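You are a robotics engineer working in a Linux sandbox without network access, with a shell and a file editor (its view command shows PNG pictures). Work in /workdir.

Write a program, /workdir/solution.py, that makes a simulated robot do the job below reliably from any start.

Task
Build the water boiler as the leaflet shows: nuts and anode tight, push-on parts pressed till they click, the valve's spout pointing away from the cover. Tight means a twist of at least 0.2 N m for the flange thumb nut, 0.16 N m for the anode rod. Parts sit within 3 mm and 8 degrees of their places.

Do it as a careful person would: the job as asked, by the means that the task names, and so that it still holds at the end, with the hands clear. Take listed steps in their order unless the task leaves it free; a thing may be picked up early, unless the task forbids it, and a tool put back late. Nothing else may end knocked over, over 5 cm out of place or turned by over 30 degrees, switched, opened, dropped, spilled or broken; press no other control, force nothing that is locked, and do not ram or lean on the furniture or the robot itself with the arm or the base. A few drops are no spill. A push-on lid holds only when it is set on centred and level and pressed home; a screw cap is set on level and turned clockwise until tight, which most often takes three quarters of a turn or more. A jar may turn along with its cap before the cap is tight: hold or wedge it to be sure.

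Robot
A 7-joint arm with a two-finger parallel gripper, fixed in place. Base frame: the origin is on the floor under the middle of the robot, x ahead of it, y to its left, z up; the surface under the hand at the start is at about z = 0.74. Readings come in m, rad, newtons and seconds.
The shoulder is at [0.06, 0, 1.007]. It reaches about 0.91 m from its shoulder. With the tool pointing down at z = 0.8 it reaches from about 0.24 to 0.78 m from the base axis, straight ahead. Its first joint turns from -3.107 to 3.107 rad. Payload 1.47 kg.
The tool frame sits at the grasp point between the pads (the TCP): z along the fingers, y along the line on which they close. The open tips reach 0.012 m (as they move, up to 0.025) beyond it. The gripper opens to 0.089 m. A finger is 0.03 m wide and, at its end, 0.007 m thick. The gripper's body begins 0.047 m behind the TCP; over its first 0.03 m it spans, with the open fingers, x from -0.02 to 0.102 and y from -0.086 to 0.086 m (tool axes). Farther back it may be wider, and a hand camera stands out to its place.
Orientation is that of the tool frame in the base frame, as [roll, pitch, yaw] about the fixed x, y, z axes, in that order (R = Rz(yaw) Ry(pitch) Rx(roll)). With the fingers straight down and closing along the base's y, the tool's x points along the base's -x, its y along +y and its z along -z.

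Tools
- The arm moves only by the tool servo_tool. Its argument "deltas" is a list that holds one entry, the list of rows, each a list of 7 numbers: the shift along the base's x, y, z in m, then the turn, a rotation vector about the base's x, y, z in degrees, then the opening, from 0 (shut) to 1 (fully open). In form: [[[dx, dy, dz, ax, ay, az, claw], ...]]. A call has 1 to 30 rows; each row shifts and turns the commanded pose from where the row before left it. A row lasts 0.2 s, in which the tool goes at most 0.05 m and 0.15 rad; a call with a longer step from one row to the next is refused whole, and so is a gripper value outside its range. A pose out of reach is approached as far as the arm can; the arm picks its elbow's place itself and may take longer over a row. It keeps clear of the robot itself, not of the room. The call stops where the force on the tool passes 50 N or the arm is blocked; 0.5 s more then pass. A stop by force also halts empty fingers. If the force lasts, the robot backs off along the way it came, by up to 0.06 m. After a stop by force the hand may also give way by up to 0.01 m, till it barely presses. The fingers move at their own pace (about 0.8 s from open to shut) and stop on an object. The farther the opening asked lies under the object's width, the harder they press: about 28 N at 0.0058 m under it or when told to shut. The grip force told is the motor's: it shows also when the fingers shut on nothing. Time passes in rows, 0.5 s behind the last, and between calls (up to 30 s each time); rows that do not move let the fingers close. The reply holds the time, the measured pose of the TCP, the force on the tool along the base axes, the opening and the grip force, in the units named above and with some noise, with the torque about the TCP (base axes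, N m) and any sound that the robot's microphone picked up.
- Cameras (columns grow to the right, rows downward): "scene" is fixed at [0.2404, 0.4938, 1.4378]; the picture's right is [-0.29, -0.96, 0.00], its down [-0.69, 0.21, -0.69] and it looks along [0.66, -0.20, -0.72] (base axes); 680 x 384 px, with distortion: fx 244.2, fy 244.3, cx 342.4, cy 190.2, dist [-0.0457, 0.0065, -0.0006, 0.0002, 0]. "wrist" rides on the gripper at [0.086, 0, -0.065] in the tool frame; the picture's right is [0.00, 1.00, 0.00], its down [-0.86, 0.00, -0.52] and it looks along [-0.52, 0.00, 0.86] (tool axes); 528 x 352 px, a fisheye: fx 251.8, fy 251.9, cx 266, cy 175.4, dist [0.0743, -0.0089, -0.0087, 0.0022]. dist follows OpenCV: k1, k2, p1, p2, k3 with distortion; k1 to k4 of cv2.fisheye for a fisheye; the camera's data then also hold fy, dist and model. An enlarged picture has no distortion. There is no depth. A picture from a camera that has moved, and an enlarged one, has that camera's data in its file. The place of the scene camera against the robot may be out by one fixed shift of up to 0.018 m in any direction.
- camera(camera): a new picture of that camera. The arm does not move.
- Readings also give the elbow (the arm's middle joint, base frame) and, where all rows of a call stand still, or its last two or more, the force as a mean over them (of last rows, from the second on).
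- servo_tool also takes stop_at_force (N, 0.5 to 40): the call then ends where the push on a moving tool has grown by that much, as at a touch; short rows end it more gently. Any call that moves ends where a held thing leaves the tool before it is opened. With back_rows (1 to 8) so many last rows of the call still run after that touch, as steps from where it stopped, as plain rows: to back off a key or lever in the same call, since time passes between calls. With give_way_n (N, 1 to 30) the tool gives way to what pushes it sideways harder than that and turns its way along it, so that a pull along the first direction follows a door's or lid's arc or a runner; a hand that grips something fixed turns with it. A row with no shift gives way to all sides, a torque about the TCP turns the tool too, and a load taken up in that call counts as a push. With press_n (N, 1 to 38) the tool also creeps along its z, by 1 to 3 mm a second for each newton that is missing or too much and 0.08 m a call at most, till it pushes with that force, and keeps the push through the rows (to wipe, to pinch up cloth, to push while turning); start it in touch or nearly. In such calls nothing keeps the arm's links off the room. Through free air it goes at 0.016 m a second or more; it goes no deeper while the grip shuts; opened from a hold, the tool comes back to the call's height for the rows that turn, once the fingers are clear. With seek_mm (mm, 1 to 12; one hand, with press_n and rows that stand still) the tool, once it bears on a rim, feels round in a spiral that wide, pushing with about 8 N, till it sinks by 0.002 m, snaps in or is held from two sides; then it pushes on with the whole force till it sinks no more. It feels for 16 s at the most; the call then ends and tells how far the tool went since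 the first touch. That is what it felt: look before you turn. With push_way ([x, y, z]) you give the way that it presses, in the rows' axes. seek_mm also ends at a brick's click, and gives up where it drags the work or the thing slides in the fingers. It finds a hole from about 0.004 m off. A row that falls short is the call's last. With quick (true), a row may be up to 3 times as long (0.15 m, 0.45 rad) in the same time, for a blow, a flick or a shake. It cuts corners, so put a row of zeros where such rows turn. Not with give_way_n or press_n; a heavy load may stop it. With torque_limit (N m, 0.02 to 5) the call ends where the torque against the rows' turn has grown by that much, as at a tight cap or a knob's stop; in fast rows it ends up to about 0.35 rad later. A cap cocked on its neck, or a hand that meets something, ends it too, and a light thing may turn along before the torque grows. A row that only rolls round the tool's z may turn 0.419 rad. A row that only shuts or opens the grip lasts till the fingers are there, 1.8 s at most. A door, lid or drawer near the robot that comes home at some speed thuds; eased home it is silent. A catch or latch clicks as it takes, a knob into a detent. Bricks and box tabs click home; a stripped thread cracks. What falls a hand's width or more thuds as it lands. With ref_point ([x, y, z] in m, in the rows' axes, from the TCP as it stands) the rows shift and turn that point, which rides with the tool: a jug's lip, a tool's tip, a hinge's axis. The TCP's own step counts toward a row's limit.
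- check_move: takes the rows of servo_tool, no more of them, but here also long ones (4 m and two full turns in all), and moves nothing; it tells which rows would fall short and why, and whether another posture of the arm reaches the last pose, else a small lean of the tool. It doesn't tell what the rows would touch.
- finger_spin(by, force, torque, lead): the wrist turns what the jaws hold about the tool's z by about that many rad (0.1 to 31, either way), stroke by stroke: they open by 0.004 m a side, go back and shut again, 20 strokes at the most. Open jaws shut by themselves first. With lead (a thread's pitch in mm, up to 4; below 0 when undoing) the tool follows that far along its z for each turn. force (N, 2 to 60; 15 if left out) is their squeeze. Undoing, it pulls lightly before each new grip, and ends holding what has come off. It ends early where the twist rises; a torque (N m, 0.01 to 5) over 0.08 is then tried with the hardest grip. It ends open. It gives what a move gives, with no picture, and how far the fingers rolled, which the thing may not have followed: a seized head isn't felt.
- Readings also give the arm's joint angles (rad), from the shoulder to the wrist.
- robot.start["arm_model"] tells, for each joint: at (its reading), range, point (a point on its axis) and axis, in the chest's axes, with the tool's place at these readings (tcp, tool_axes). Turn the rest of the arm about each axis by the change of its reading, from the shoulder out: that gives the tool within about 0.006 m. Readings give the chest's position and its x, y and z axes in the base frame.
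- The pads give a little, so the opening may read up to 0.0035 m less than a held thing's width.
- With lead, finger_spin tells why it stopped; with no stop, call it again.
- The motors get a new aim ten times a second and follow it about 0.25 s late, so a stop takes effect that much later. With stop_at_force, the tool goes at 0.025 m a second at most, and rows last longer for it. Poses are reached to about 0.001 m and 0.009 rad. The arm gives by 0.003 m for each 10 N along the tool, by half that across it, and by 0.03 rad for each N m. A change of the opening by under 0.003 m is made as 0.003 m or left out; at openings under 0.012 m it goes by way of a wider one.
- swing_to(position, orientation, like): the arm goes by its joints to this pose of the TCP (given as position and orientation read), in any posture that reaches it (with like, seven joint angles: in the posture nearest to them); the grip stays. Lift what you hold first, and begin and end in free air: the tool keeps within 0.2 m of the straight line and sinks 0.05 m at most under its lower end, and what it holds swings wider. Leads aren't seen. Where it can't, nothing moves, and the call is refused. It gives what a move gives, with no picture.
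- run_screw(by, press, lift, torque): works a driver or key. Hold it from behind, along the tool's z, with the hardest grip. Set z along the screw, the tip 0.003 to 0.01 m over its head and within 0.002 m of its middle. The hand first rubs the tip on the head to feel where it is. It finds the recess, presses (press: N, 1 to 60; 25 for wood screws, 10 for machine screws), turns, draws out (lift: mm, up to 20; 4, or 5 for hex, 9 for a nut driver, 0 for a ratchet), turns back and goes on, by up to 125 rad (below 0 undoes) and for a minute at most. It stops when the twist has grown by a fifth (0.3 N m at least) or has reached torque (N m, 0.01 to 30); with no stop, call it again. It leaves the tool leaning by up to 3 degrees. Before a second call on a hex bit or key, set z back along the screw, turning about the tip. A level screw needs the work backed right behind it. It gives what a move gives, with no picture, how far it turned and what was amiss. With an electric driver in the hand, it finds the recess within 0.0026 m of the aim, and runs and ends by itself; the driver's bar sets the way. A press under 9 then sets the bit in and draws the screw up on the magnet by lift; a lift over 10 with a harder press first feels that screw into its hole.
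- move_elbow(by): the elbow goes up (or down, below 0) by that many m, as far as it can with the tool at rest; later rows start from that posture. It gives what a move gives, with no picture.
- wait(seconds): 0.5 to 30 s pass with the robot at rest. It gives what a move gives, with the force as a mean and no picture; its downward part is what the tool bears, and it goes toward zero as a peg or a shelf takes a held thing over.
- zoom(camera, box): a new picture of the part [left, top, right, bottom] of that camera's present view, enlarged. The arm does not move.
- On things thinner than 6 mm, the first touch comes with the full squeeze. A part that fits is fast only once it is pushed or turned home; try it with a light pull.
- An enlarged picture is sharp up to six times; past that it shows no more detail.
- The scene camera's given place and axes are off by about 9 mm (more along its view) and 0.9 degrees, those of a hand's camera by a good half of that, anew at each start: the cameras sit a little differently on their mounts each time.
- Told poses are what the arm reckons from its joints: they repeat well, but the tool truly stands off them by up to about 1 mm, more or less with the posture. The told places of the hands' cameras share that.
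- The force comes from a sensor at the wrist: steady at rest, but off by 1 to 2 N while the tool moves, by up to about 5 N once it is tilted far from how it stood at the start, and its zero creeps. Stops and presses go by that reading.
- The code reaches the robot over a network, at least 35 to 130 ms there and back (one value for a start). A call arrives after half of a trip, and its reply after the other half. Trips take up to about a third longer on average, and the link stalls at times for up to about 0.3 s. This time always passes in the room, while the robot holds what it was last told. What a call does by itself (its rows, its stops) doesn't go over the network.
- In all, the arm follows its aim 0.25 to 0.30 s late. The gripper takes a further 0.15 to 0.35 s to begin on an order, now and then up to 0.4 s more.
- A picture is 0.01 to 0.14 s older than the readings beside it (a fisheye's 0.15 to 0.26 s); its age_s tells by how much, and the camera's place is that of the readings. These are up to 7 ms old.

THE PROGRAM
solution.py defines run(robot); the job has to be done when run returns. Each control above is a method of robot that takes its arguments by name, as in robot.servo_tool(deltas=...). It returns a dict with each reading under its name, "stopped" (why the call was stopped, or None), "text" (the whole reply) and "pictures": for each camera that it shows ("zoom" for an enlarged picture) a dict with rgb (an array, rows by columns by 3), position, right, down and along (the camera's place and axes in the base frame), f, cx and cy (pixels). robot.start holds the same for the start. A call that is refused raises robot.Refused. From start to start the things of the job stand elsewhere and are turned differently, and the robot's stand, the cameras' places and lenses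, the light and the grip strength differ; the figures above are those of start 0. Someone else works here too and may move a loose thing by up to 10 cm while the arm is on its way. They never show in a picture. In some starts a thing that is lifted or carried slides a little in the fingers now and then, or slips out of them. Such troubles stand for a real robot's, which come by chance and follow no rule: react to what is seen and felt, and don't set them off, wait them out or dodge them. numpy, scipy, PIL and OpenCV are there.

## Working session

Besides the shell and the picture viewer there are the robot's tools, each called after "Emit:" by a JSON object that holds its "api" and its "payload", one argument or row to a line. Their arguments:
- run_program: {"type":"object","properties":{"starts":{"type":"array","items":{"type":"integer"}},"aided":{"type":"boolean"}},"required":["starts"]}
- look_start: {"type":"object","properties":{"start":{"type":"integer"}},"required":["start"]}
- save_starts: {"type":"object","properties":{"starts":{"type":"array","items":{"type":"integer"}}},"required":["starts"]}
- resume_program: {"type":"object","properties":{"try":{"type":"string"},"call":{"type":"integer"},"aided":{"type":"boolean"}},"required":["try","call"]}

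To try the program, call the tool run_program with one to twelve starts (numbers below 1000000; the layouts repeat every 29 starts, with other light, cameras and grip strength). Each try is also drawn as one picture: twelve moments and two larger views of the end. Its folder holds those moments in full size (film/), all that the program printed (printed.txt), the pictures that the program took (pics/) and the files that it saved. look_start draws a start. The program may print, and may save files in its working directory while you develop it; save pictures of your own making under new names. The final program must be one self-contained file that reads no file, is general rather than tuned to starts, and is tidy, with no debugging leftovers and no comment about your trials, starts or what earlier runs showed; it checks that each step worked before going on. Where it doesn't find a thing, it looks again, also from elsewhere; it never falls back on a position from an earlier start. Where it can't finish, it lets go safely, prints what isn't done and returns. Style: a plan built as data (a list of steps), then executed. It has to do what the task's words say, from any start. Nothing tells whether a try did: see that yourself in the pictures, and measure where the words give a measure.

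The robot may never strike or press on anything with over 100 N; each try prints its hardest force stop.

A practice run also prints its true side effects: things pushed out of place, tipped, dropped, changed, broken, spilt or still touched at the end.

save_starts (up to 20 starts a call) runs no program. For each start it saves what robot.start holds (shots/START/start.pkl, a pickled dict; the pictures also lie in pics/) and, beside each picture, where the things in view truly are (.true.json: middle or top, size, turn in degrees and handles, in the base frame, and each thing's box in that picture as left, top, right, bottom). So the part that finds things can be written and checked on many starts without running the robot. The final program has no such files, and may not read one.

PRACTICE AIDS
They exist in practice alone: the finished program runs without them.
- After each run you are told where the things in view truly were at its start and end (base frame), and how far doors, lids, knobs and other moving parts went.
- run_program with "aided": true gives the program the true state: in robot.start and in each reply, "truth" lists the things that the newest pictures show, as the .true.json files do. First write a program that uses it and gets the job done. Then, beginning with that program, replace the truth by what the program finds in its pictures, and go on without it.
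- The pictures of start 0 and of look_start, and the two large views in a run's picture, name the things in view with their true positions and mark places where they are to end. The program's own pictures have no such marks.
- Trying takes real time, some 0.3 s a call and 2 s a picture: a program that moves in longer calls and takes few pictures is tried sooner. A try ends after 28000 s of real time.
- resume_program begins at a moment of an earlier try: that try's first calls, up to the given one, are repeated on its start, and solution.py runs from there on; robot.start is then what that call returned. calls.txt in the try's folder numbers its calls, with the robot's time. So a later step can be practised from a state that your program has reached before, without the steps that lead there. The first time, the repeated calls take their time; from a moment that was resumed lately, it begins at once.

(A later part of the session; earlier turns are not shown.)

Emit:
{"api": "run_program", "payload": {
  "starts": [4,8,9,11,12,14,15,16,17,19,20,27],
  "aided": true
}}

```text
start 4: the program ran to its end; ended at 1169 s after 417 calls; force stops 0; side effects: none; picture: runs/019_start4/film.png
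truly, at the start (base frame, m): boiler tank middle [0.419, 0.453, 0.812], turned -56.0 degrees; flange gasket middle [0.394, 0.14, 0.746], turned 162.0 degrees; heating element middle [0.615, 0.06, 0.794], turned -68.0 degrees; insulating bush middle [0.148, 0.782, 0.746], turned -1.0 degrees; insulating bush middle [0.272, 0.301, 0.746], turned 47.0 degrees; insulating bush middle [0.172, 0.365, 0.746], turned 32.0 degrees; insulating bush middle [0.145, 0.52, 0.746], turned -69.0 degrees; red pipe collar middle [0.046, 0.516, 0.745], turned 67.0 degrees; blue pipe collar middle [0.172, 0.632, 0.745], turned -41.0 degrees; flange thumb nut middle [0.69, 0.262, 0.747], turned -139.0 degrees; flange thumb nut middle [0.726, 0.126, 0.747], turned 130.0 degrees; flange thumb nut middle [0.487, 0.17, 0.747], turned -15.0 degrees; flange thumb nut middle [0.53, 0.225, 0.747], turned 39.0 degrees; rod thermostat middle [0.659, 0.372, 0.759], turned -165.0 degrees; terminal cover middle [0.253, 0.693, 0.779], turned -44.0 degrees; thermostat knob middle [0.099, 0.464, 0.749], turned -117.0 degrees
truly, at the end (base frame, m): boiler tank middle [0.419, 0.453, 0.812], turned -56.0 degrees; heating element middle [0.38, 0.512, 0.831], turned -56.0 degrees; insulating bush middle [0.368, 0.452, 0.862], turned -111.0 degrees; red pipe collar middle [0.046, 0.516, 0.745], turned 67.0 degrees; blue pipe collar middle [0.172, 0.632, 0.745], turned -41.0 degrees; flange thumb nut middle [0.69, 0.262, 0.747], turned -139.0 degrees; flange thumb nut middle [0.439, 0.5, 0.875], turned 170.0 degrees; flange thumb nut middle [0.322, 0.523, 0.875], turned 39.0 degrees; flange thumb nut middle [0.392, 0.57, 0.875], turned 151.0 degrees; rod thermostat middle [0.659, 0.372, 0.759],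 turned -165.0 degrees; terminal cover middle [0.253, 0.693, 0.779], turned -44.0 degrees; thermostat knob middle [0.099, 0.464, 0.749], turned -117.0 degrees; anode rod middle [0.726, 0.288, 0.759], turned 6.0 degrees; anode cap middle [0.124, 0.717, 0.753], turned 117.0 degrees; pilot lens middle [0.302, 0.339, 0.749], turned 77.0 degrees; safety valve middle [0.047, 0.78, 0.752], turned -44.0 degrees

start 8: the program ran to its end; ended at 2110 s after 862 calls; force stops 0; side effects: none; picture: runs/019_start8/film.png
truly, at the start (base frame, m): boiler tank middle [0.602, 0.026, 0.812], turned 96.0 degrees; flange gasket middle [0.534, -0.445, 0.746], turned 47.0 degrees; heating element middle [0.359, -0.444, 0.794], turned -98.0 degrees; insulating bush middle [0.403, 0.31, 0.746], turned -52.0 degrees; insulating bush middle [0.319, 0.426, 0.746], turned 27.0 degrees; insulating bush middle [0.321, 0.565, 0.746], turned -136.0 degrees; insulating bush middle [0.455, 0.139, 0.746], turned -5.0 degrees; red pipe collar middle [0.36, 0.224, 0.745], turned 13.0 degrees; blue pipe collar middle [0.728, 0.306, 0.745], turned -125.0 degrees; flange thumb nut middle [0.355, -0.054, 0.747], turned -20.0 degrees; flange thumb nut middle [0.454, 0.062, 0.747], turned -9.0 degrees; flange thumb nut middle [0.327, 0.045, 0.747], turned -94.0 degrees; flange thumb nut middle [0.341, -0.105, 0.747], turned 176.0 degrees; rod thermostat middle [0.831, -0.388, 0.759], turned 43.0 degrees; terminal cover middle [0.562, 0.297, 0.779], turned -97.0 degrees; thermostat knob middle [0.506, 0.502, 0.749], turned -87.0 degrees
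truly, at the end (base frame, m): boiler tank middle [0.603, 0.026, 0.812], turned 96.0 degrees; red pipe collar middle [0.539, 0.142, 0.845], turned -4.0 degrees; blue pipe collar middle [0.639, 0.154, 0.845], turned -149.0 degrees; terminal cover middle [0.61, -0.043, 0.879], turned -174.0 degrees; thermostat knob middle [0.61, -0.043, 0.929], turned -140.0 degrees; anode cap middle [0.577, 0.076, 0.853], turned -70.0 degrees; pilot lens middle [0.656, 0.085, 0.853], turned 89.0 degrees; safety valve middle [0.638, 0.16, 0.882], turned 96.0 degrees; pipe end cap middle [0.539, 0.142, 0.868], turned 32.0 degrees; water boiler leaflet middle [0.832, 0.004, 0.873], turned -88.0 degrees

start 9: the program ran to its end; ended at 2254 s after 971 calls; force stops 0; side effects: none; picture: runs/019_start9/film.png
truly, at the start (base frame, m): boiler tank middle [0.394, 0.362, 0.812], turned -52.0 degrees; flange gasket middle [0.427, 0.069, 0.746], turned 40.0 degrees; heating element middle [0.54, -0.043, 0.794], turned -45.0 degrees; insulating bush middle [0.248, 0.286, 0.746], turned 76.0 degrees; insulating bush middle [0.074, 0.52, 0.746], turned -167.0 degrees; insulating bush middle [0.139, 0.694, 0.746], turned 5.0 degrees; insulating bush middle [0.214, 0.477, 0.746], turned -40.0 degrees; red pipe collar middle [0.076, 0.671, 0.745], turned 61.0 degrees; blue pipe collar middle [0.158, 0.319, 0.745], turned -173.0 degrees; flange thumb nut middle [0.516, 0.062, 0.747], turned -96.0 degrees; flange thumb nut middle [0.653, 0.266, 0.747], turned -174.0 degrees; flange thumb nut middle [0.753, 0.161, 0.747], turned -30.0 degrees; flange thumb nut middle [0.314, 0.168, 0.747], turned 9.0 degrees; rod thermostat middle [0.744, 0.034, 0.759], turned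 -165.0 degrees; terminal cover middle [0.285, 0.618, 0.779], turned -59.0 degrees; thermostat knob middle [0.038, 0.618, 0.749], turned -49.0 degrees
truly, at the end (base frame, m): boiler tank middle [0.393, 0.362, 0.812], turned -52.0 degrees; red pipe collar middle [0.508, 0.297, 0.845], turned -179.0 degrees; blue pipe collar middle [0.429, 0.236, 0.845], turned -135.0 degrees; terminal cover middle [0.35, 0.417, 0.879], turned -52.0 degrees; thermostat knob middle [0.35, 0.417, 0.929], turned -101.0 degrees; anode cap middle [0.441, 0.333, 0.853], turned -108.0 degrees; pilot lens middle [0.378, 0.284, 0.853], turned -36.0 degrees; safety valve middle [0.435, 0.23, 0.882], turned -44.0 degrees; pipe end cap middle [0.508, 0.297, 0.868], turned 162.0 degrees; rod holder middle [0.584, 0.171, 0.785], turned -50.0 degrees; element holder middle [0.54, -0.043, 0.777], turned -45.0 degrees; water boiler leaflet middle [0.665, 0.574, 0.873], turned -53.0 degrees

start 11: the program ran to its end; ended at 2119 s after 889 calls; force stops 0; side effects: none; picture: runs/019_start11/film.png
truly, at the start (base frame, m): boiler tank middle [0.437, -0.014, 0.812], turned 4.0 degrees; flange gasket middle [0.366, -0.174, 0.746], turned -28.0 degrees; heating element middle [0.344, -0.419, 0.794], turned -91.0 degrees; insulating bush middle [0.651, -0.006, 0.746], turned 55.0 degrees; insulating bush middle [0.603, 0.164, 0.746], turned -133.0 degrees; insulating bush middle [0.33, 0.141, 0.746], turned -29.0 degrees; insulating bush middle [0.484, 0.134, 0.746], turned 63.0 degrees; red pipe collar middle [0.372, 0.402, 0.745], turned -41.0 degrees; blue pipe collar middle [0.528, 0.42, 0.745], turned 136.0 degrees; flange thumb nut middle [0.307, -0.27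, 0.747], turned -89.0 degrees; flange thumb nut middle [0.392, -0.268, 0.747], turned -123.0 degrees; flange thumb nut middle [0.257, -0.452, 0.747], turned -95.0 degrees; flange thumb nut middle [0.431, -0.483, 0.747], turned -96.0 degrees; rod thermostat middle [0.631, -0.276, 0.759], turned 47.0 degrees; terminal cover middle [0.513, 0.285, 0.779], turned 166.0 degrees; thermostat knob middle [0.66, 0.488, 0.749], turned -177.0 degrees
truly, at the end (base frame, m): boiler tank middle [0.436, -0.014, 0.812], turned 4.0 degrees; red pipe collar middle [0.554, 0.046, 0.845], turned -153.0 degrees; blue pipe collar middle [0.562, -0.054, 0.845], turned -129.0 degrees; terminal cover middle [0.367, -0.019, 0.879], turned 94.0 degrees; thermostat knob middle [0.367, -0.019, 0.929], turned -161.0 degrees; anode cap middle [0.487, 0.01, 0.853], turned -22.0 degrees; pilot lens middle [0.493, -0.07, 0.853], turned -31.0 degrees; safety valve middle [0.395, 0.482, 0.768], turned 34.0 degrees; pipe end cap middle [0.554, 0.045, 0.868], turned 169.0 degrees

start 12: the program ran to its end; ended at 2067 s after 896 calls; force stops 0; side effects: none; picture: runs/019_start12/film.png
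truly, at the start (base frame, m): boiler tank middle [0.506, 0.128, 0.812], turned -91.0 degrees; flange gasket middle [0.7, -0.177, 0.746], turned -84.0 degrees; heating element middle [0.408, -0.315, 0.794], turned -87.0 degrees; insulating bush middle [0.328, 0.401, 0.746], turned -41.0 degrees; insulating bush middle [0.277, 0.462, 0.746], turned -57.0 degrees; insulating bush middle [0.439, 0.41, 0.746], turned 18.0 degrees; red pipe collar middle [0.372, 0.623, 0.745], turned 37.0 degrees; blue pipe collar middle [0.613, 0.523, 0.745], turned 95.0 degrees; flange thumb nut middle [0.507, -0.226, 0.747], turned 0.0 degrees; flange thumb nut middle [0.334, 0.005, 0.747], turned 4.0 degrees; flange thumb nut middle [0.641, -0.353, 0.747], turned -141.0 degrees; flange thumb nut middle [0.55, -0.428, 0.747], turned 23.0 degrees; rod thermostat middle [0.526, -0.283, 0.759], turned 116.0 degrees; terminal cover middle [0.658, 0.422, 0.779], turned 102.0 degrees; thermostat knob middle [0.408, 0.344, 0.749], turned -27.0 degrees; anode rod middle [0.53, -0.169, 0.751], turned 166.0 degrees
truly, at the end (base frame, m): boiler tank middle [0.506, 0.128, 0.812], turned -91.0 degrees; red pipe collar middle [0.554, 0.006, 0.845], turned 36.0 degrees; blue pipe collar middle [0.455, 0.007, 0.845], turned 47.0 degrees; terminal cover middle [0.507, 0.198, 0.879], turned 92.0 degrees; thermostat knob middle [0.507, 0.198, 0.928], turned -74.0 degrees; anode cap middle [0.525, 0.075, 0.853], turned 89.0 degrees; pilot lens middle [0.445, 0.077, 0.853], turned -18.0 degrees; safety valve middle [0.453, -0.001, 0.882], turned -100.0 degrees; pipe end cap middle [0.554, 0.005, 0.868], turned 15.0 degrees; rod holder middle [0.575, -0.158, 0.785], turned -74.0 degrees; element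 holder middle [0.408, -0.315, 0.777], turned -87.0 degrees; water boiler leaflet middle [0.798, 0.126, 0.873], turned -85.0 degrees

start 14: the program ran to its end; ended at 3426 s after 1252 calls; force stops 0; side effects: none; picture: runs/019_start14/film.png
truly, at the start (base frame, m): boiler tank middle [0.492, -0.004, 0.812], turned -84.0 degrees; flange gasket middle [0.353, -0.192, 0.746], turned 39.0 degrees; heating element middle [0.442, -0.353, 0.794], turned -85.0 degrees; insulating bush middle [0.657, 0.009, 0.746], turned -21.0 degrees; insulating bush middle [0.326, 0.284, 0.746], turned 109.0 degrees; insulating bush middle [0.442, 0.313, 0.746], turned -114.0 degrees; insulating bush middle [0.4, 0.545, 0.746], turned -13.0 degrees; red pipe collar middle [0.306, 0.201, 0.745], turned -17.0 degrees; blue pipe collar middle [0.445, 0.382, 0.745], turned 107.0 degrees; flange thumb nut middle [0.353, -0.404, 0.747], turned 73.0 degrees; flange thumb nut middle [0.327, -0.115, 0.747], turned 125.0 degrees; flange thumb nut middle [0.358, -0.271, 0.747], turned 19.0 degrees; flange thumb nut middle [0.71, -0.264, 0.747], turned -41.0 degrees; rod thermostat middle [0.357, 0.006, 0.759], turned -117.0 degrees; terminal cover middle [0.558, 0.262, 0.779], turned 111.0 degrees; thermostat knob middle [0.434, 0.236, 0.749], turned 21.0 degrees
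truly, at the end (base frame, m): boiler tank middle [0.492, -0.004, 0.812], turned -84.0 degrees; red pipe collar middle [0.306, 0.201, 0.745], turned -17.0 degrees; blue pipe collar middle [0.445, 0.382, 0.745], turned 107.0 degrees; terminal cover middle [0.484, 0.066, 0.879], turned 96.0 degrees; thermostat knob middle [0.56, 0.281, 0.749], turned -162.0 degrees; anode cap middle [0.517, -0.054, 0.853], turned 113.0 degrees; pilot lens middle [0.437, -0.062, 0.853], turned -59.0 degrees; safety valve middle [0.331, 0.134, 0.752], turned 76.0 degrees; pipe end cap middle [0.494, 0.444, 0.753], turned 95.0 degrees; water boiler leaflet middle [0.832, 0.042, 0.873], turned -77.0 degrees; insulating tape middle [0.829, 0.614, 0.749], turned -84.0 degrees

start 15: the program ran to its end; ended at 2154 s after 882 calls; force stops 1, the hardest at 50 N; side effects: none; picture: runs/019_start15/film.png
truly, at the start (base frame, m): boiler tank middle [0.437, -0.045, 0.812], turned -86.0 degrees; flange gasket middle [0.293, -0.203, 0.746], turned 18.0 degrees; heating element middle [0.344, -0.51, 0.794], turned -107.0 degrees; insulating bush middle [0.248, 0.214, 0.746], turned -176.0 degrees; insulating bush middle [0.408, 0.359, 0.746], turned -21.0 degrees; insulating bush middle [0.291, 0.319, 0.746], turned -102.0 degrees; insulating bush middle [0.425, 0.46, 0.746], turned -142.0 degrees; red pipe collar middle [0.285, 0.006, 0.745], turned -51.0 degrees; blue pipe collar middle [0.343, 0.268, 0.745], turned -156.0 degrees; flange thumb nut middle [0.409, -0.306, 0.747], turned -180.0 degrees; flange thumb nut middle [0.57, -0.058, 0.747], turned 14.0 degrees; flange thumb nut middle [0.308, -0.328, 0.747], turned 174.0 degrees; flange thumb nut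 middle [0.384, -0.391, 0.747], turned -53.0 degrees; rod thermostat middle [0.577, -0.44, 0.759], turned -94.0 degrees; terminal cover middle [0.566, 0.217, 0.779], turned 101.0 degrees; thermostat knob middle [0.295, 0.079, 0.749], turned -128.0 degrees
truly, at the end (base frame, m): boiler tank middle [0.437, -0.044, 0.812], turned -86.0 degrees; red pipe collar middle [0.495, -0.162, 0.845], turned 146.0 degrees; blue pipe collar middle [0.396, -0.17, 0.845], turned 26.0 degrees; terminal cover middle [0.433, 0.025, 0.879], turned 92.0 degrees; thermostat knob middle [0.433, 0.025, 0.929], turned 55.0 degrees; anode cap middle [0.46, -0.095, 0.853], turned 117.0 degrees; pilot lens middle [0.381, -0.1, 0.853], turned -79.0 degrees; safety valve middle [0.396, -0.177, 0.882], turned -87.0 degrees; pipe end cap middle [0.495, -0.163, 0.868], turned 11.0 degrees; rod holder middle [0.506, -0.333, 0.785], turned -88.0 degrees; element holder middle [0.344, -0.51, 0.777], turned -107.0 degrees

start 16: the program ran to its end; ended at 2371 s after 995 calls; force stops 1, the hardest at 50 N; side effects: none; picture: runs/019_start16/film.png
truly, at the start (base frame, m): boiler tank middle [0.482, -0.102, 0.812], turned -96.0 degrees; flange gasket middle [0.286, -0.25, 0.746], turned 156.0 degrees; heating element middle [0.306, -0.426, 0.794], turned -83.0 degrees; insulating bush middle [0.399, 0.392, 0.746], turned -157.0 degrees; insulating bush middle [0.62, 0.046, 0.746], turned 15.0 degrees; insulating bush middle [0.423, 0.103, 0.746], turned 165.0 degrees; insulating bush middle [0.642, 0.299, 0.746], turned -116.0 degrees; red pipe collar middle [0.361, 0.231, 0.745], turned 168.0 degrees; blue pipe collar middle [0.554, 0.28, 0.745], turned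 -174.0 degrees; flange thumb nut middle [0.636, -0.425, 0.747], turned 88.0 degrees; flange thumb nut middle [0.322, -0.567, 0.747], turned 163.0 degrees; flange thumb nut middle [0.627, -0.258, 0.747], turned 151.0 degrees; flange thumb nut middle [0.528, -0.553, 0.747], turned -89.0 degrees; rod thermostat middle [0.554, -0.399, 0.759], turned -102.0 degrees; terminal cover middle [0.668, 0.171, 0.779], turned -169.0 degrees; thermostat knob middle [0.63, -0.002, 0.749], turned -6.0 degrees
truly, at the end (base frame, m): boiler tank middle [0.481, -0.103, 0.812], turned -96.0 degrees; red pipe collar middle [0.518, -0.229, 0.845], turned 85.0 degrees; blue pipe collar middle [0.419, -0.219, 0.845], turned 123.0 degrees; terminal cover middle [0.489, -0.033, 0.879], turned 174.0 degrees; thermostat knob middle [0.489, -0.033, 0.929], turned -41.0 degrees; anode cap middle [0.496, -0.156, 0.853], turned 57.0 degrees; pilot lens middle [0.416, -0.148, 0.853], turned -32.0 degrees; safety valve middle [0.418, -0.226, 0.882], turned -98.0 degrees; pipe end cap middle [0.518, -0.229, 0.868], turned 57.0 degrees; rod holder middle [0.495, -0.401, 0.785], turned -97.0 degrees; element holder middle [0.309, -0.427, 0.777], turned -86.0 degrees; water boiler leaflet middle [0.782, -0.166, 0.873], turned -97.0 degrees

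start 17: the program ran to its end; ended at 2144 s after 892 calls; force stops 0; side effects: none; picture: runs/019_start17/film.png
truly, at the start (base frame, m): boiler tank middle [0.505, -0.063, 0.812], turned -94.0 degrees; flange gasket middle [0.358, -0.26, 0.746], turned 0.0 degrees; heating element middle [0.366, -0.481, 0.794], turned -89.0 degrees; insulating bush middle [0.432, 0.423, 0.746], turned -78.0 degrees; insulating bush middle [0.467, 0.347, 0.746], turned 13.0 degrees; insulating bush middle [0.351, 0.145, 0.746], turned -78.0 degrees; red pipe collar middle [0.345, 0.244, 0.745], turned 79.0 degrees; blue pipe collar middle [0.543, 0.474, 0.745], turned -121.0 degrees; flange thumb nut middle [0.338, -0.123, 0.747], turned -151.0 degrees; flange thumb nut middle [0.392, -0.328, 0.747], turned 14.0 degrees; flange thumb nut middle [0.742, -0.233, 0.747], turned 149.0 degrees; flange thumb nut middle [0.474, -0.532, 0.747], turned 164.0 degrees; rod thermostat middle [0.656, -0.364, 0.759], turned -144.0 degrees; terminal cover middle [0.575, 0.215, 0.779], turned 106.0 degrees; thermostat knob middle [0.392, 0.345, 0.749], turned 136.0 degrees; anode rod middle [0.583, -0.492, 0.752], turned 52.0 degrees
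truly, at the end (base frame, m): boiler tank middle [0.505, -0.063, 0.812], turned -94.0 degrees; red pipe collar middle [0.547, -0.188, 0.845], turned 30.0 degrees; blue pipe collar middle [0.447, -0.182, 0.845], turned -92.0 degrees; terminal cover middle [0.51, 0.007, 0.879], turned 85.0 degrees; thermostat knob middle [0.51, 0.007, 0.929], turned 87.0 degrees; anode cap middle [0.521, -0.116, 0.853], turned -39.0 degrees; pilot lens middle [0.442, -0.111, 0.853], turned -61.0 degrees; safety valve middle [0.446, -0.189, 0.882], turned -96.0 degrees; pipe end cap middle [0.546, -0.188, 0.868], turned 94.0 degrees; rod holder middle [0.518, -0.376, 0.785], turned -93.0 degrees; element holder middle [0.366, -0.481, 0.777], turned -89.0 degrees

start 19: the program ran to its end; ended at 2071 s after 871 calls; force stops 0; side effects: none; picture: runs/019_start19/film.png
truly, at the start (base frame, m): boiler tank middle [0.453, 0.058, 0.812], turned -91.0 degrees; flange gasket middle [0.654, -0.08, 0.746], turned -8.0 degrees; heating element middle [0.371, -0.418, 0.794], turned -87.0 degrees; insulating bush middle [0.573, 0.196, 0.746], turned 20.0 degrees; insulating bush middle [0.529, 0.333, 0.746], turned -49.0 degrees; insulating bush middle [0.602, 0.467, 0.746], turned -133.0 degrees; insulating bush middle [0.345, 0.374, 0.746], turned -131.0 degrees; red pipe collar middle [0.302, 0.559, 0.745], turned -118.0 degrees; blue pipe collar middle [0.588, 0.551, 0.745], turned 6.0 degrees; flange thumb nut middle [0.665, -0.277, 0.747], turned 40.0 degrees; flange thumb nut middle [0.68, -0.177, 0.747], turned -17.0 degrees; flange thumb nut middle [0.431, -0.152, 0.747], turned -157.0 degrees; flange thumb nut middle [0.318, -0.095, 0.747],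 turned 76.0 degrees; rod thermostat middle [0.334, -0.325, 0.759], turned -180.0 degrees; terminal cover middle [0.654, 0.349, 0.779], turned 33.0 degrees; thermostat knob middle [0.424, 0.398, 0.749], turned 160.0 degrees
truly, at the end (base frame, m): boiler tank middle [0.453, 0.058, 0.812], turned -91.0 degrees; red pipe collar middle [0.501, -0.064, 0.845], turned -48.0 degrees; blue pipe collar middle [0.402, -0.064, 0.845], turned 4.0 degrees; terminal cover middle [0.454, 0.128, 0.879], turned -1.0 degrees; thermostat knob middle [0.454, 0.128, 0.929], turned 129.0 degrees; anode cap middle [0.472, 0.005, 0.853], turned 50.0 degrees; pilot lens middle [0.392, 0.007, 0.853], turned -91.0 degrees; safety valve middle [0.401, -0.071, 0.882], turned -90.0 degrees; pipe end cap middle [0.501, -0.065, 0.868], turned -46.0 degrees; rod holder middle [0.543, -0.253, 0.785], turned -87.0 degrees; element holder middle [0.371, -0.418, 0.777], turned -87.0 degrees

start 20: the program ran to its end; ended at 2398 s after 1059 calls; force stops 1, the hardest at 51 N; side effects: none; picture: runs/019_start20/film.png
truly, at the start (base frame, m): boiler tank middle [0.422, -0.022, 0.812], turned 11.0 degrees; flange gasket middle [0.692, -0.43, 0.746], turned -89.0 degrees; heating element middle [0.382, -0.478, 0.794], turned -83.0 degrees; insulating bush middle [0.373, 0.189, 0.746], turned -137.0 degrees; insulating bush middle [0.271, 0.15, 0.746], turned -20.0 degrees; insulating bush middle [0.44, 0.348, 0.746], turned 135.0 degrees; insulating bush middle [0.298, 0.234, 0.746], turned -71.0 degrees; red pipe collar middle [0.239, 0.351, 0.745], turned 156.0 degrees; blue pipe collar middle [0.356, 0.404, 0.745], turned 52.0 degrees; flange thumb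 nut middle [0.619, -0.287, 0.747], turned -110.0 degrees; flange thumb nut middle [0.333, -0.245, 0.747], turned -175.0 degrees; flange thumb nut middle [0.418, -0.209, 0.747], turned -66.0 degrees; flange thumb nut middle [0.552, -0.143, 0.747], turned -69.0 degrees; rod thermostat middle [0.658, -0.176, 0.759], turned 157.0 degrees; terminal cover middle [0.595, 0.43, 0.779], turned -167.0 degrees; thermostat knob middle [0.451, 0.232, 0.749], turned -89.0 degrees
truly, at the end (base frame, m): boiler tank middle [0.421, -0.022, 0.812], turned 11.0 degrees; red pipe collar middle [0.531, 0.05, 0.845], turned 3.0 degrees; blue pipe collar middle [0.55, -0.047, 0.845], turned -127.0 degrees; terminal cover middle [0.352, -0.035, 0.879], turned -169.0 degrees; thermostat knob middle [0.352, -0.035, 0.929], turned -82.0 degrees; anode cap middle [0.468, 0.008, 0.853], turned 43.0 degrees; pilot lens middle [0.483, -0.071, 0.853], turned 5.0 degrees; safety valve middle [0.551, -0.041, 0.896], turned 0.0 degrees; pipe end cap middle [0.531, 0.051, 0.868], turned -64.0 degrees; water boiler leaflet middle [0.819, 0.025, 0.873], turned -83.0 degrees

start 27: the program ran to its end; ended at 2046 s after 882 calls; force stops 1, the hardest at 50 N; side effects: none; picture: runs/019_start27/film.png
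truly, at the start (base frame, m): boiler tank middle [0.473, 0.059, 0.812], turned -82.0 degrees; flange gasket middle [0.294, 0.139, 0.746], turned -138.0 degrees; heating element middle [0.418, -0.441, 0.794], turned -113.0 degrees; insulating bush middle [0.355, 0.34, 0.746], turned -177.0 degrees; insulating bush middle [0.277, 0.207, 0.746], turned -136.0 degrees; insulating bush middle [0.423, 0.299, 0.746], turned -120.0 degrees; insulating bush middle [0.271, 0.294, 0.746], turned -155.0 degrees; red pipe collar middle [0.647, 0.175, 0.745], turned 126.0 degrees; blue pipe collar middle [0.603, 0.54, 0.745], turned 87.0 degrees; flange thumb nut middle [0.638, 0.03, 0.747], turned 89.0 degrees; flange thumb nut middle [0.665, -0.264, 0.747], turned 15.0 degrees; flange thumb nut middle [0.38, -0.313, 0.747], turned -2.0 degrees; rod thermostat middle [0.346, -0.076, 0.759], turned -79.0 degrees; terminal cover middle [0.593, 0.346, 0.779], turned -79.0 degrees; thermostat knob middle [0.298, 0.564, 0.749], turned -124.0 degrees; anode rod middle [0.611, -0.235, 0.752], turned 66.0 degrees
truly, at the end (base frame, m): boiler tank middle [0.473, 0.059, 0.812], turned -82.0 degrees; red pipe collar middle [0.54, -0.055, 0.845], turned 44.0 degrees; blue pipe collar middle [0.44, -0.069, 0.845], turned 65.0 degrees; terminal cover middle [0.463, 0.128, 0.879], turned -81.0 degrees; thermostat knob middle [0.463, 0.128, 0.929], turned -176.0 degrees; anode cap middle [0.5, 0.01, 0.853], turned 123.0 degrees; pilot lens middle [0.42, -0.001, 0.853], turned -113.0 degrees; safety valve middle [0.441, -0.076, 0.882], turned -83.0 degrees; pipe end cap middle [0.539, -0.055, 0.868], turned 5.0 degrees; rod holder middle [0.572, -0.255, 0.785], turned -61.0 degrees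; water boiler leaflet middle [0.826, 0.021, 0.873], turned -91.0 degrees; element holder middle [0.418, -0.441, 0.777], turned -113.0 degrees
```

```bash
cd /workdir; cp -al runs/019_* keep/; ./tr.sh 019 9 | cut -c1-150
```

```text
4: Not done: nut, anode, thermostat, anode cap, cover
  TROUBLE[380] no way was found to take the nut [attempt, fetch]
     x8
8: The boiler is built.
9: The boiler is built.
    [505]  {} f [0.3, 0.3, 0.0] w 0.0283 0.0 | stopped in row 5: the held thing left the tool
  TROUBLE[505] the thermostat is not in the fingers [attempt, insert, travel, glide, check_hold]
    [618]  {} f [0.2, 0.2, 0.3] w 0.04 0.2 | stopped in row 1: the held thing left the tool
  TROUBLE[618] the cover is not in the fingers [attempt, insert, travel, glide, check_hold]
    [781]  {} f [0.4, -0.1, 0.0] w 0.0283 0.1 | heard: thud / stopped in row 19: the held thing left the tool
  TROUBLE[781] the red collar is not in the fingers [attempt, insert, travel, glide, check_hold]
    [907]  {} f [0.2, 0.5, 0.1] w 0.0221 0.4 | stopped in row 10: the held thing left the tool
  TROUBLE[907] the valve is not in the fingers [attempt, insert, travel, glide, check_hold]
11: Not done: valve
  TROUBLE[121] the gasket is not in the fingers [attempt, insert, travel, glide, check_hold]
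  TROUBLE[191] the bush is not in the fingers [attempt, insert, travel, glide, check_hold]
    [193]  {} f [0.2, 0.1, 0.2] w 0.0887 0.1 | heard: thud 
    [547]  {} f [0.3, -0.7, -0.4] w 0.0265 0.0 | stopped in row 15: the held thing left the tool
  TROUBLE[547] the thermostat is not in the fingers [attempt, insert, travel, glide, check_hold]
  TROUBLE[880] no free way was found [attempt, fetch, locate, view_from_above, travel]
     x8
12: The boiler is built.
14: Not done: knob, blue collar, red collar, pipe cap,
  TROUBLE[680] the knob is not in the fingers [attempt, insert, travel, glide, check_hold]
    [682]  {} f [0.2, 0.4, -0.8] w 0.0888 0.0 | heard: thud 
  TROUBLE[752] the knob did not go into its place [attempt, insert]
     x7
15: The boiler is built.
16: The boiler is built.
    [107] swing_to REFUSED it found no way there; nothing moved
  TROUBLE[148] the element is stuck [attempt, fetch, take]
    [192]  {} f [0.0, -0.2, 0.0] w 0.0085 0.0 | heard: thud / stops so far: 1, the hardest at 50 N / stopped in row 5: the held thing left the tool
  TROUBLE[192] the bush is not in the fingers [attempt, insert, travel, glide, check_hold]
    [263]  {} f [-0.4, -0.4, 0.4] w 0.0085 0.0 | stops so far: 1, the hardest at 50 N / stopped in row 13: the held thing left the tool
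  TROUBLE[263] the bush is not in the fingers [attempt, insert, travel, glide, check_hold]
17: The boiler is built.
  TROUBLE[389] the fingers did not close on the nut as they should [attempt, fetch, take]
19: The boiler is built.
    [722]  {} f [-0.9, 0.7, -0.7] w 0.0284 0.1 | stopped in row 11: the held thing left the tool
  TROUBLE[722] the red collar is not in the fingers [attempt, insert, travel, glide, check_hold]
    [740]  {} f [-0.3, 0.3, -0.1] w 0.0281 0.1 | stopped in row 5: the held thing left the tool
  TROUBLE[740] the red collar is not in the fingers [attempt, insert, travel, glide, check_hold]
20: Not done: valve
  TROUBLE[911] the valve did not click [attempt, press_home]
  TROUBLE[929] the arm did not get where it was going (stopped in row 12: the force on the tool passed its limit at 51 N (the readings are from after 
  TROUBLE[949] the valve is no longer where it was [attempt, fetch, take]
  TROUBLE[975] no way was found to take the valve [attempt, fetch]
     x5
27: The boiler is built.
  TROUBLE[203] the bush is not in the fingers [attempt, insert, travel, glide, check_hold]
```

```bash
cd /workdir
for s in 9 12 20; do echo == $s; ./lg.sh 019 $s "=== valve" | grep -v "look_at_tank" | cut -c1-150 | awk '/look_at_held/{c++; if(c>2)next} !/look_at_held/{c=0} {print}' | head -62; done
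```

```text
== 9
=== valve [840] t 2041.4 cpu 132
 take[846] valve at [-0.084 0.653 0.751] tilt 89 lean 5 5 roll -0.0 cost 1.2 w 30.0 46.0 grip [-17. 0. 21.8] 
 fit[850] take valve d [ 0.4 -1. 1.8] [-6. 1.5 -0.1] 0.74
 held w 0.03 27.5 f [ 0.6 0.1 -1.1] q [ 1.62 0.85 0.19 1.35 -0.09 0.9 -0.88]
 fit[861] look_at_held valve d [0.4 0. 3.1] [ 0.3 0.6 -0.3] 0.69
 fit[861] look_at_held valve d [ 0.6 -0. 3. ] [ 0.4 3.5 -0.5] 0.73
 [863] sv {'stop_at_force': 4} f [0.3, 0.0, 0.2] w 0.03 27.2 | stopped in row 4 touch
 foot [-401.6 -170.6 15.4]
 release[863] foot [-401.6 -170.6 15.4] tilt 88.9 f [0.3 0. 0.2] 
 take[871] valve at [0.041 0.578 0.753] tilt 90 lean -40 50 roll -0.17 cost 4.7 w 30.0 46.0 grip [-20.1 0. 44.7] 
 fit[875] take valve d [-0.2 -0.6 -0.2] [-5.2 -0.5 0.3] 0.78
 held w 0.03 27.2 f [ 0.5 0.2 -1.3] q [1.34 0.63 0.02 1.81 0.92 0.96 0.64]
 fit[886] look_at_held valve d [ 0.2 -0.1 -0.8] [0.3 0.5 3.9] 0.86
 [888] sv {'stop_at_force': 4} f [0.8, 0.1, 0.7] w 0.03 27.7 | stopped in row 5 touch
 foot [-388.9 -144.6 -0.6]
 release[888] foot [-388.9 -144.6 -0.6] tilt 0.1 f [0.8 0.1 0.7] 
 take[896] valve at [0.04 0.573 0.768] tilt 0 lean 0 0 roll 0.0 cost 0.7 w 30.0 46.0 grip [ 0. 0. 46.3] 
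 fit[900] take valve d [ 1.4 -0.6 0.3] [ 0. 0. 11.3] 0.81
 held w 0.0295 27.3 f [ 0.3 0.1 -1.4] q [ 1.54 0.58 0.08 1.76 -0.06 0.8 -0.13]
 [907] sv {} f [0.2, 0.5, 0.1] w 0.0221 0.4 | stopped in row 10: the held thing left the tool
 foot [-185.7 -165.7 44.6]
TROUBLE[907] the valve is not in the fingers ['attempt', 'insert', 'travel', 'glide', 'check_hold']
valve: the valve is not in the fingers.
 take[913] valve at [0.088 0.468 0.752] tilt 89 lean -30 59 roll -0.17 cost 4.4 w 30.0 46.0 grip [-22.1 0. 36.9] 
 fit[917] take valve d [-0.2 -0.2 0.6] [-1.7 -0.8 -0.9] 0.83
 held w 0.0295 27.5 f [ 0.4 0.1 -1.2] q [ 1.51 0.39 0.24 2.14 -0.87 0.89 -1.15]
 fit[927] look_at_held valve d [1.1 0.6 0.3] [ 0.7 -0.1 0.6] 0.89
 [929] sv {'stop_at_force': 4} f [0.6, 0.6, 0.3] w 0.0295 26.9 | stopped in row 5 touch
 foot [-288.9 -147.4 -0. ]
 release[929] foot [-288.9 -147.4 -0. ] tilt 0.3 f [0.6 0.6 0.3] 
 take[938] valve at [0.1 0.493 0.768] tilt 0 lean 0 0 roll 0.0 cost 0.7 w 30.0 46.0 grip [ 0. -0. 46.3] 
 fit[942] take valve d [-1.3 -0.9 0.3] [ 0. 0. -8.4] 0.79
 held w 0.0295 27.4 f [ 0.4 0. -1.3] q [ 1.47 0.36 0.02 2.12 -0.01 0.67 0.04]
 fit[951] look_at_held valve d [ 0. -0.1 0.4] [ 0. -0.2 -0.1] 0.83
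 fit[951] sight gasket d [ 0. 0.5 -0.2] [0. 0. 0.] 0.88
 [954] sv {'stop_at_force': 5} f [0.3, 0.1, -0.7] w 0.0295 27.2 | stopped in row 4 touch
 foot [122.1 -49.4 131.3]
 [955] sv {'stop_at_force': 5} f [0.2, -0.1, -1.2] w 0.0295 26.9 | stopped in row 3 touch
 foot [122. -50.2 130.3]
 [956] sv {'press_n': 8, 'seek_mm': 3} f [0.9, 0.4, -0.2] w 0.0295 27.2 | went: [0.0, -0.0004, -0.0064] / stopped in row 10: it sank and bears again, 
 foot [122.5 -50.2 119.4]
 [957] sv {'stop_at_force': 5} f [0.9, 0.1, -1.5] w 0.0295 27.2 | stopped in row 2 touch
 foot [122.8 -50.3 118.9]
 nudge [ 0.1 -0. -2.5] -> [-0.5 -0.7 4. ] z 904.7
 nudge [-0.1 -0.1 -2.5] -> [-2.8 -2.3 10.1] z 904.6
 nudge [-0.6 -0.5 -2.5] -> [-3.1 -1.7 13. ] z 904.5
 nudge [-0.6 -0.3 -2.5] -> [-3.7 -3.5 17.7] z 903.9
 nudge [-0.7 -0.7 -2.5] -> [-4.5 -3.2 20.8] z 903.4
 [963] sv {} f [-0.7, -0.9, 15.4] w 0.0295 27.4 | heard: snap 
 foot [122.7 -50.3 113.6]
 nudge [-0.9 -0.6 -2.5] -> [-0.9 -1.2 16.5] z 899.4
 nudge [2.8 2.3 7.4] -> [-1.5 -1.9 5.6] z 899.4
 nudge [-0.3 -0.4 2.5] -> [ 0.6 0. -1.4] z 899.4
 release[965] foot [122.7 -50.4 113.6] tilt 0.4 f [ 0.8 0.3 -2.5] 
 fit[970] inspect valve d [0. 0. 0.1] [-0.4 0.1 -1.4] 0.9
 INSPECT valve dz 0.0 tilt 0.4 share 0.90 colour 0.86 
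The valve is in place.
The boiler is built.
== 12
=== valve [808] t 1934.1 cpu 125
 take[814] valve at [0.333 0.235 0.752] tilt 90 lean -30 60 roll -0.17 cost 6.4 w 30.0 46.0 grip [-7.2 0. 30.8] 
 fit[818] take valve d [-0.9 0.3 0.5] [-8.2 12.6 0.1] 0.73
 held w 0.0299 27.8 f [ 0.9 0.4 -1.8] q [0.22 0. 0.32 2.7 1.13 0.59 0.48]
 fit[829] look_at_held valve d [-0.6 2.6 0.2] [-0.1 -0.9 -0.4] 0.79
 release[831] foot [-270.6 -147.9 5.1] tilt 0.2 f [ 0.1 0.5 -1.6] 
 take[839] valve at [0.37 0.398 0.768] tilt 0 lean 0 0 roll 0.0 cost 0.8 w 30.0 46.0 grip [-0. 0. 46.3] 
 fit[843] take valve d [-1. -0.4 -0.5] [ 0. 0. -4.2] 0.76
 held w 0.0297 27.4 f [ 0.5 0.8 -1.7] q [ 0.85 0.36 0.08 2.11 -0.04 0.68 1.14]
 fit[852] look_at_held valve d [ 0.3 1. -5.8] [0.2 0.6 0.2] 0.49
 fit[852] look_at_held valve d [ 0.3 1. -8.7] [ 3.5 0.3 -0.8] 0.79
 fit[852] sight gasket d [-0.1 -0.4 -0.2] [ 0. -0. -0.] 0.78
 [855] sv {'stop_at_force': 5} f [0.3, 0.6, -2.0] w 0.0293 26.9 | stopped in row 3 touch
 foot [120.6 -49.9 131.5]
 [856] sv {'stop_at_force': 5} f [0.5, 0.3, -1.9] w 0.0293 26.7 | stopped in row 2 touch
 foot [120.7 -49.9 131. ]
 [857] sv {'press_n': 8, 'seek_mm': 3} f [0.0, 0.0, 0.7] w 0.0293 26.8 | went: [-0.0005, 0.0001, -0.0054] / stopped in row 10: it sank and bears again
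 foot [120.6 -50.5 125.3]
 [858] sv {'stop_at_force': 5} f [-0.1, 0.7, 1.0] w 0.0293 27.4 | stopped in row 2 touch
 foot [120.5 -50.6 125.8]
 [859] sv {'press_n': 8, 'seek_mm': 3} f [0.8, 0.8, -0.4] w 0.0293 26.7 | went: [-0.0005, -0.0009, -0.0063] / stopped in row 10: it sank and bears aga
 foot [121. -51.2 119.2]
 [860] sv {'stop_at_force': 5} f [0.7, 0.6, -0.4] w 0.0293 27.1 | stopped in row 2 touch
 foot [121. -51.2 118.9]
 nudge [ 0. -0. -2.5] -> [-2.1 -0.6 6. ] z 913.9
 nudge [-0.4 -0.1 -2.5] -> [-3.9 -0.7 9.9] z 913.9
 nudge [-0.8 -0.1 -2.5] -> [-4.4 -0.1 14.4] z 913.6
 nudge [-0.9 -0. -2.5] -> [-3.1 -0.8 17.3] z 913.3
 nudge [-0.6 -0.2 -2.5] -> [-4.2 -0.7 20.7] z 912.7
 nudge [-0.8 -0.1 -2.5] -> [-4.6 0.1 24.1] z 912.3
 nudge [-0.9 0. -2.5] -> [-3.7 -0.4 25.7] z 911.2
 nudge [-0.7 -0.1 -2.5] -> [-4.8 -0.8 27.6] z 909.8
 nudge [ 5.2 0.7 12.4] -> [-1.9 -0.8 7.6] z 909.7
 nudge [-0.4 -0.2 3.4] -> [ 0.6 -0.3 -0.1] z 910.0
 release[870] foot [120.7 -51.3 115. ] tilt 0.8 f [ 1.2 0.4 -2.2] 
 [878] sv {'stop_at_force': 5} f [-0.2, 0.7, 0.9] w 0.0 23.0 | stopped in row 10 touch
 nudge [-0.1 0.1 -2.5] -> [-1.1 -0.4 5.5] z 939.1
 nudge [-0.2 -0.1 -2.5] -> [-0.9 -0.6 8.6] z 939.1
 nudge [-0.2 -0.1 -2.5] -> [-1.6 -0.2 13.3] z 938.7
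 nudge [-0.3 -0. -2.5] -> [-1. 0.1 16. ] z 938.7
 nudge [-0.2 0. -2.5] -> [ 0.2 0.1 18.8] z 938.5
 nudge [ 0. 0. -2.5] -> [-1.8 -0.3 24.1] z 938.6
 nudge [-0.4 -0.1 -2.5] -> [-2.8 0.5 27.6] z 938.5
 nudge [-0.6 0.1 -2.5] -> [-4.2 -0.8 32.7] z 938.5
 nudge [-0.8 -0.2 -1.7] -> [-3.5 -0.3 33.8] z 938.5
 nudge [-0.7 -0.1 -1.4] -> [-5.3 -0.3 37.5] z 938.4
 [889] sv {} f [-6.6, 0.4, 34.0] w 0.0 22.7 | heard: snap 
 nudge [-1.1 -0.1 -1.3] -> [-6.9 0. 34.7] z 934.3
 nudge [ 4.5 0.4 15.6] -> [-2.9 0.3 9.7] z 934.5
 nudge [-0.6 0.1 4.4] -> [0.3 0.2 0.6] z 934.7
 fit[895] inspect valve d [ 0.3 -0. -0.8] [-0.9 1.3 -1.9] 0.8
 INSPECT valve dz -0.9 tilt 1.4 share 0.80 colour 0.88 
The valve is in place.
The boiler is built.
== 20
=== valve [832] t 2073.2 cpu 120
 take[838] valve at [0.433 0.472 0.751] tilt 92 lean 50 -42 roll -0.0 cost 4.6 w 30.0 46.0 grip [18.1 -0. 48.9] 
 fit[842] take valve d [-0.2 -0.6 -0.7] [-2.4 3.3 0.3] 0.81
 held w 0.0299 20.9 f [ 0.3 1.6 -0.9] q [ 0.14 0.72 0.59 1.92 0.9 0.63 -2.16]
 fit[852] look_at_held valve d [-0.1 -1. -0.5] [-0.6 0.7 0.7] 0.67
 fit[852] look_at_held valve d [-0.2 -0.7 -0.3] [-1.9 0. -2.3] 0.7
 [854] sv {'stop_at_force': 4} f [0.2, 1.3, 0.8] w 0.0299 20.0 | stopped in row 5 touch
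 foot [ 87.3 453.5 -0.3]
 release[854] foot [ 87.3 453.5 -0.3] tilt 0.2 f [0.2 1.3 0.8] 
 take[860] valve at [0.427 0.442 0.768] tilt 0 lean 0 0 roll 0.0 cost 0.6 w 30.0 46.0 grip [ 0. -0. 46.3] 
 fit[864] take valve d [-0.7 -0.4 -0.1] [ 0. 0. -0.6] 0.76
 held w 0.0299 19.5 f [ 0.1 1.4 -0.7] q [ 0.94 0.54 -0.06 1.82 0.04 0.78 0.82]
 fit[873] look_at_held valve d [-0.1 -0.3 -0.6] [-0. -0.1 0.4] 0.88
 fit[873] sight gasket d [ 0.4 -0.2 -0.2] [-0. -0. 0.] 0.83
 [876] sv {'stop_at_force': 5} f [0.8, 1.6, 0.5] w 0.0299 19.3 | stopped in row 5 touch
 foot [122.4 -50.4 125.7]
 [877] sv {'stop_at_force': 5} f [0.6, 1.8, 0.5] w 0.0299 18.8 | stopped in row 3 touch
 foot [122.8 -50.3 124.9]
 [878] sv {'press_n': 8, 'seek_mm': 3} f [0.6, 1.0, 0.8] w 0.0299 19.5 | went: [0.0, 0.0006, -0.006] / stopped in row 10: it sank and bears again, or 
 foot [122.5 -50.1 119. ]
 [879] sv {'stop_at_force': 5} f [1.3, 1.2, 0.3] w 0.0299 19.2 | stopped in row 2 touch
 foot [122.8 -50.2 118.7]
 nudge [ 0.3 -0. -2.5] -> [-1.3 0.1 5.4] z 905.6
 nudge [-0.3 0. -2.5] -> [-3. 0.3 9. ] z 905.6
 nudge [-0.6 0.1 -2.5] -> [-3.5 0. 13.1] z 905.5
 nudge [-0.7 0. -2.5] -> [-2.8 0.5 15.7] z 905.1
 nudge [-0.6 0.1 -2.5] -> [-4.8 0.8 19.3] z 905.0
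 nudge [-1. 0.2 -2.5] -> [-3.1 0.2 20.8] z 903.4
 nudge [-0.6 0. -2.5] -> [-2.4 0.7 23.7] z 903.0
 nudge [-0.5 0.1 -2.5] -> [-3.4 0.9 25.8] z 902.2
 nudge [-0.7 0.2 -2.5] -> [ 1.6 -0.5 15. ] z 893.4
 nudge [ 4.6 -0.7 6.8] -> [-2.1 0.3 6.9] z 893.4
 nudge [-0.4 0.1 3.1] -> [0. 0.1 1.9] z 893.4
 release[890] foot [122.6 -50. 106.5] tilt 0.5 f [0. 1.5 1. ] 
 [897] sv {'stop_at_force': 5} f [0.1, 2.0, 1.3] w 0.022 27.7 | stopped in row 8 touch
 nudge [-0. 0.1 -2.5] -> [-0.9 0.1 4.3] z 941.6
 nudge [-0.2 0. -2.5] -> [-0.4 0. 7.1] z 940.8
 nudge [-0.1 0. -2.5] -> [0.5 0.5 9.4] z 939.9
 nudge [ 0.1 0.1 -2.5] -> [-1.3 0.6 13.1] z 939.6
 nudge [-0.3 0.1 -2.5] -> [-1. 0.3 15.7] z 939.4
 nudge [-0.2 0.1 -2.5] -> [-2.1 0.2 17.5] z 937.4
 nudge [-0.4 0. -2.5] -> [-4.1 0.3 20.7] z 937.4
 nudge [-0.8 0.1 -2.5] -> [-3.7 1. 24.2] z 937.1
 nudge [-0.7 0.2 -2.5] -> [-3.9 1. 25.3] z 935.7
 nudge [-0.8 0.2 -2.5] -> [-4.2 0.5 29. ] z 935.7
 nudge [-0.8 0.1 -2.4] -> [-2.2 1.1 30.6] z 935.2
 nudge [-0.4 0.2 -2.1] -> [-2. 0.3 21.5] z 926.3
 nudge [ 4.7 -1.2 9.7] -> [-4.4 0.7 9. ] z 926.3
 nudge [-0.9 0.1 4.1] -> [2.5 0.5 1.4] z 926.3
TROUBLE[911] the valve did not click ['build', 'persist', '<lambda>', 'attempt', 'press_home']
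valve: the valve did not click.
 fit[919] is_on_place valve d [ 0.8 -4.2 -5.3] [-7.5 11.8 5. ] 0.44
 fit[919] is_on_place valve d [ 0.1 -0.3 -10. ] [3.7 9.1 2.2] 0.49
 fit[919] is_on_place valve d [ 0.3 -1.6 -6.2] [ 3.9 9.5 -1.8] 0.47
 fit[919] is_on_place valve d [ 0.4 -2. 2.6] [-6. 1.7 -1.2] 0.37
 fit[919] is_on_place valve d [ 0.5 -2.5 -3.4] [-5.3 -6.8 -0.5] 0.29
 fit[919] is_on_place valve d [ 0.5 -2.3 -2.2] [-3.4 6.5 0.2] 0.36
 take[928] valve at [ 0.489 -0.122 0.768] tilt 0 lean -5 -5 roll 0.0 cost 3.9 w 21.8 37.8 grip [-3.7 -0. 69.5] 
 [929] sv {} f [-1.3, 2.0, -2.2] w 0.0496 1.2 | heard: pop / stops so far: 1, the hardest at 51 N / stopped in row 12: the force on the tool passed it
TROUBLE[929] the arm did not get where it was going (stopped in row 12: the force on the tool passed its limit at 51 N (the readings are from after th
valve: the arm did not get where it was going (stopped in row 12: the force on the tool passed its limit at 51 N (the readings are from after the stop
 [930] sv {'stop_at_force': 15} f [0.2, 1.5, 1.1] w 0.038 0.1 | stops so far: 1, the hardest at 51 N 
```

```bash
cd /workdir && python3 ov.py 4 0.62 019:9:942,951,970 019:20:919 019:12:843,852,895 019:20:873; python3 - <<'E'
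import re,glob,collections
T=collections.defaultdict(list)
for f in sorted(glob.glob('/workdir/keep/01[789]*/log.txt')):
    L=open(f).read().split('\n'); part=None; last=0
    for l in L:
        if l.startswith('==='): part=l[4:].split(' [')[0]; last=0
        m=re.search(r'nudge .*-> \[(.*)\]',l)
        if m: last=float(m.group(1).split()[2])
        if 'heard' in l and 'thud' not in l: T[part].append(re.search(r'heard: (\w+)',l).group(1)[0]+'%d'%last)
for k,v in T.items(): print(k,' '.join(v))
E
```

```text
thermostat s21 s22 s19 s23 s24 s23 s15 s25 s29 s27 s23 s16 s21 s22 s23 s15
anode cap s23 s13 s18 s12 s9 s21 s20 s23 s24 s9 s13 s9 s24 s12 s11 s18
cover s25 s17 s20 s18 s19 s21 s24 s15 s26 s15 s19 s15 s20 s22 s13 s29
lamp s22 s16 s24 s12 s14 s20 s21 s9 s9 s23 s14 s13 s17 s15 s22 s20
knob s18 s24 s20 s26 s16 s9 s22 s12 s23 s11 s16 s21 s21 s16 s21
pipe cap s22 s20 s24 s19 s20 s17 s10 s23 s12 s18 s15 s20 s16 s12 s25 s0
valve s32 s18 s27 s20 s22 s15 s37 s28 s20 s22 s24 p1 s16 s22 s20
```

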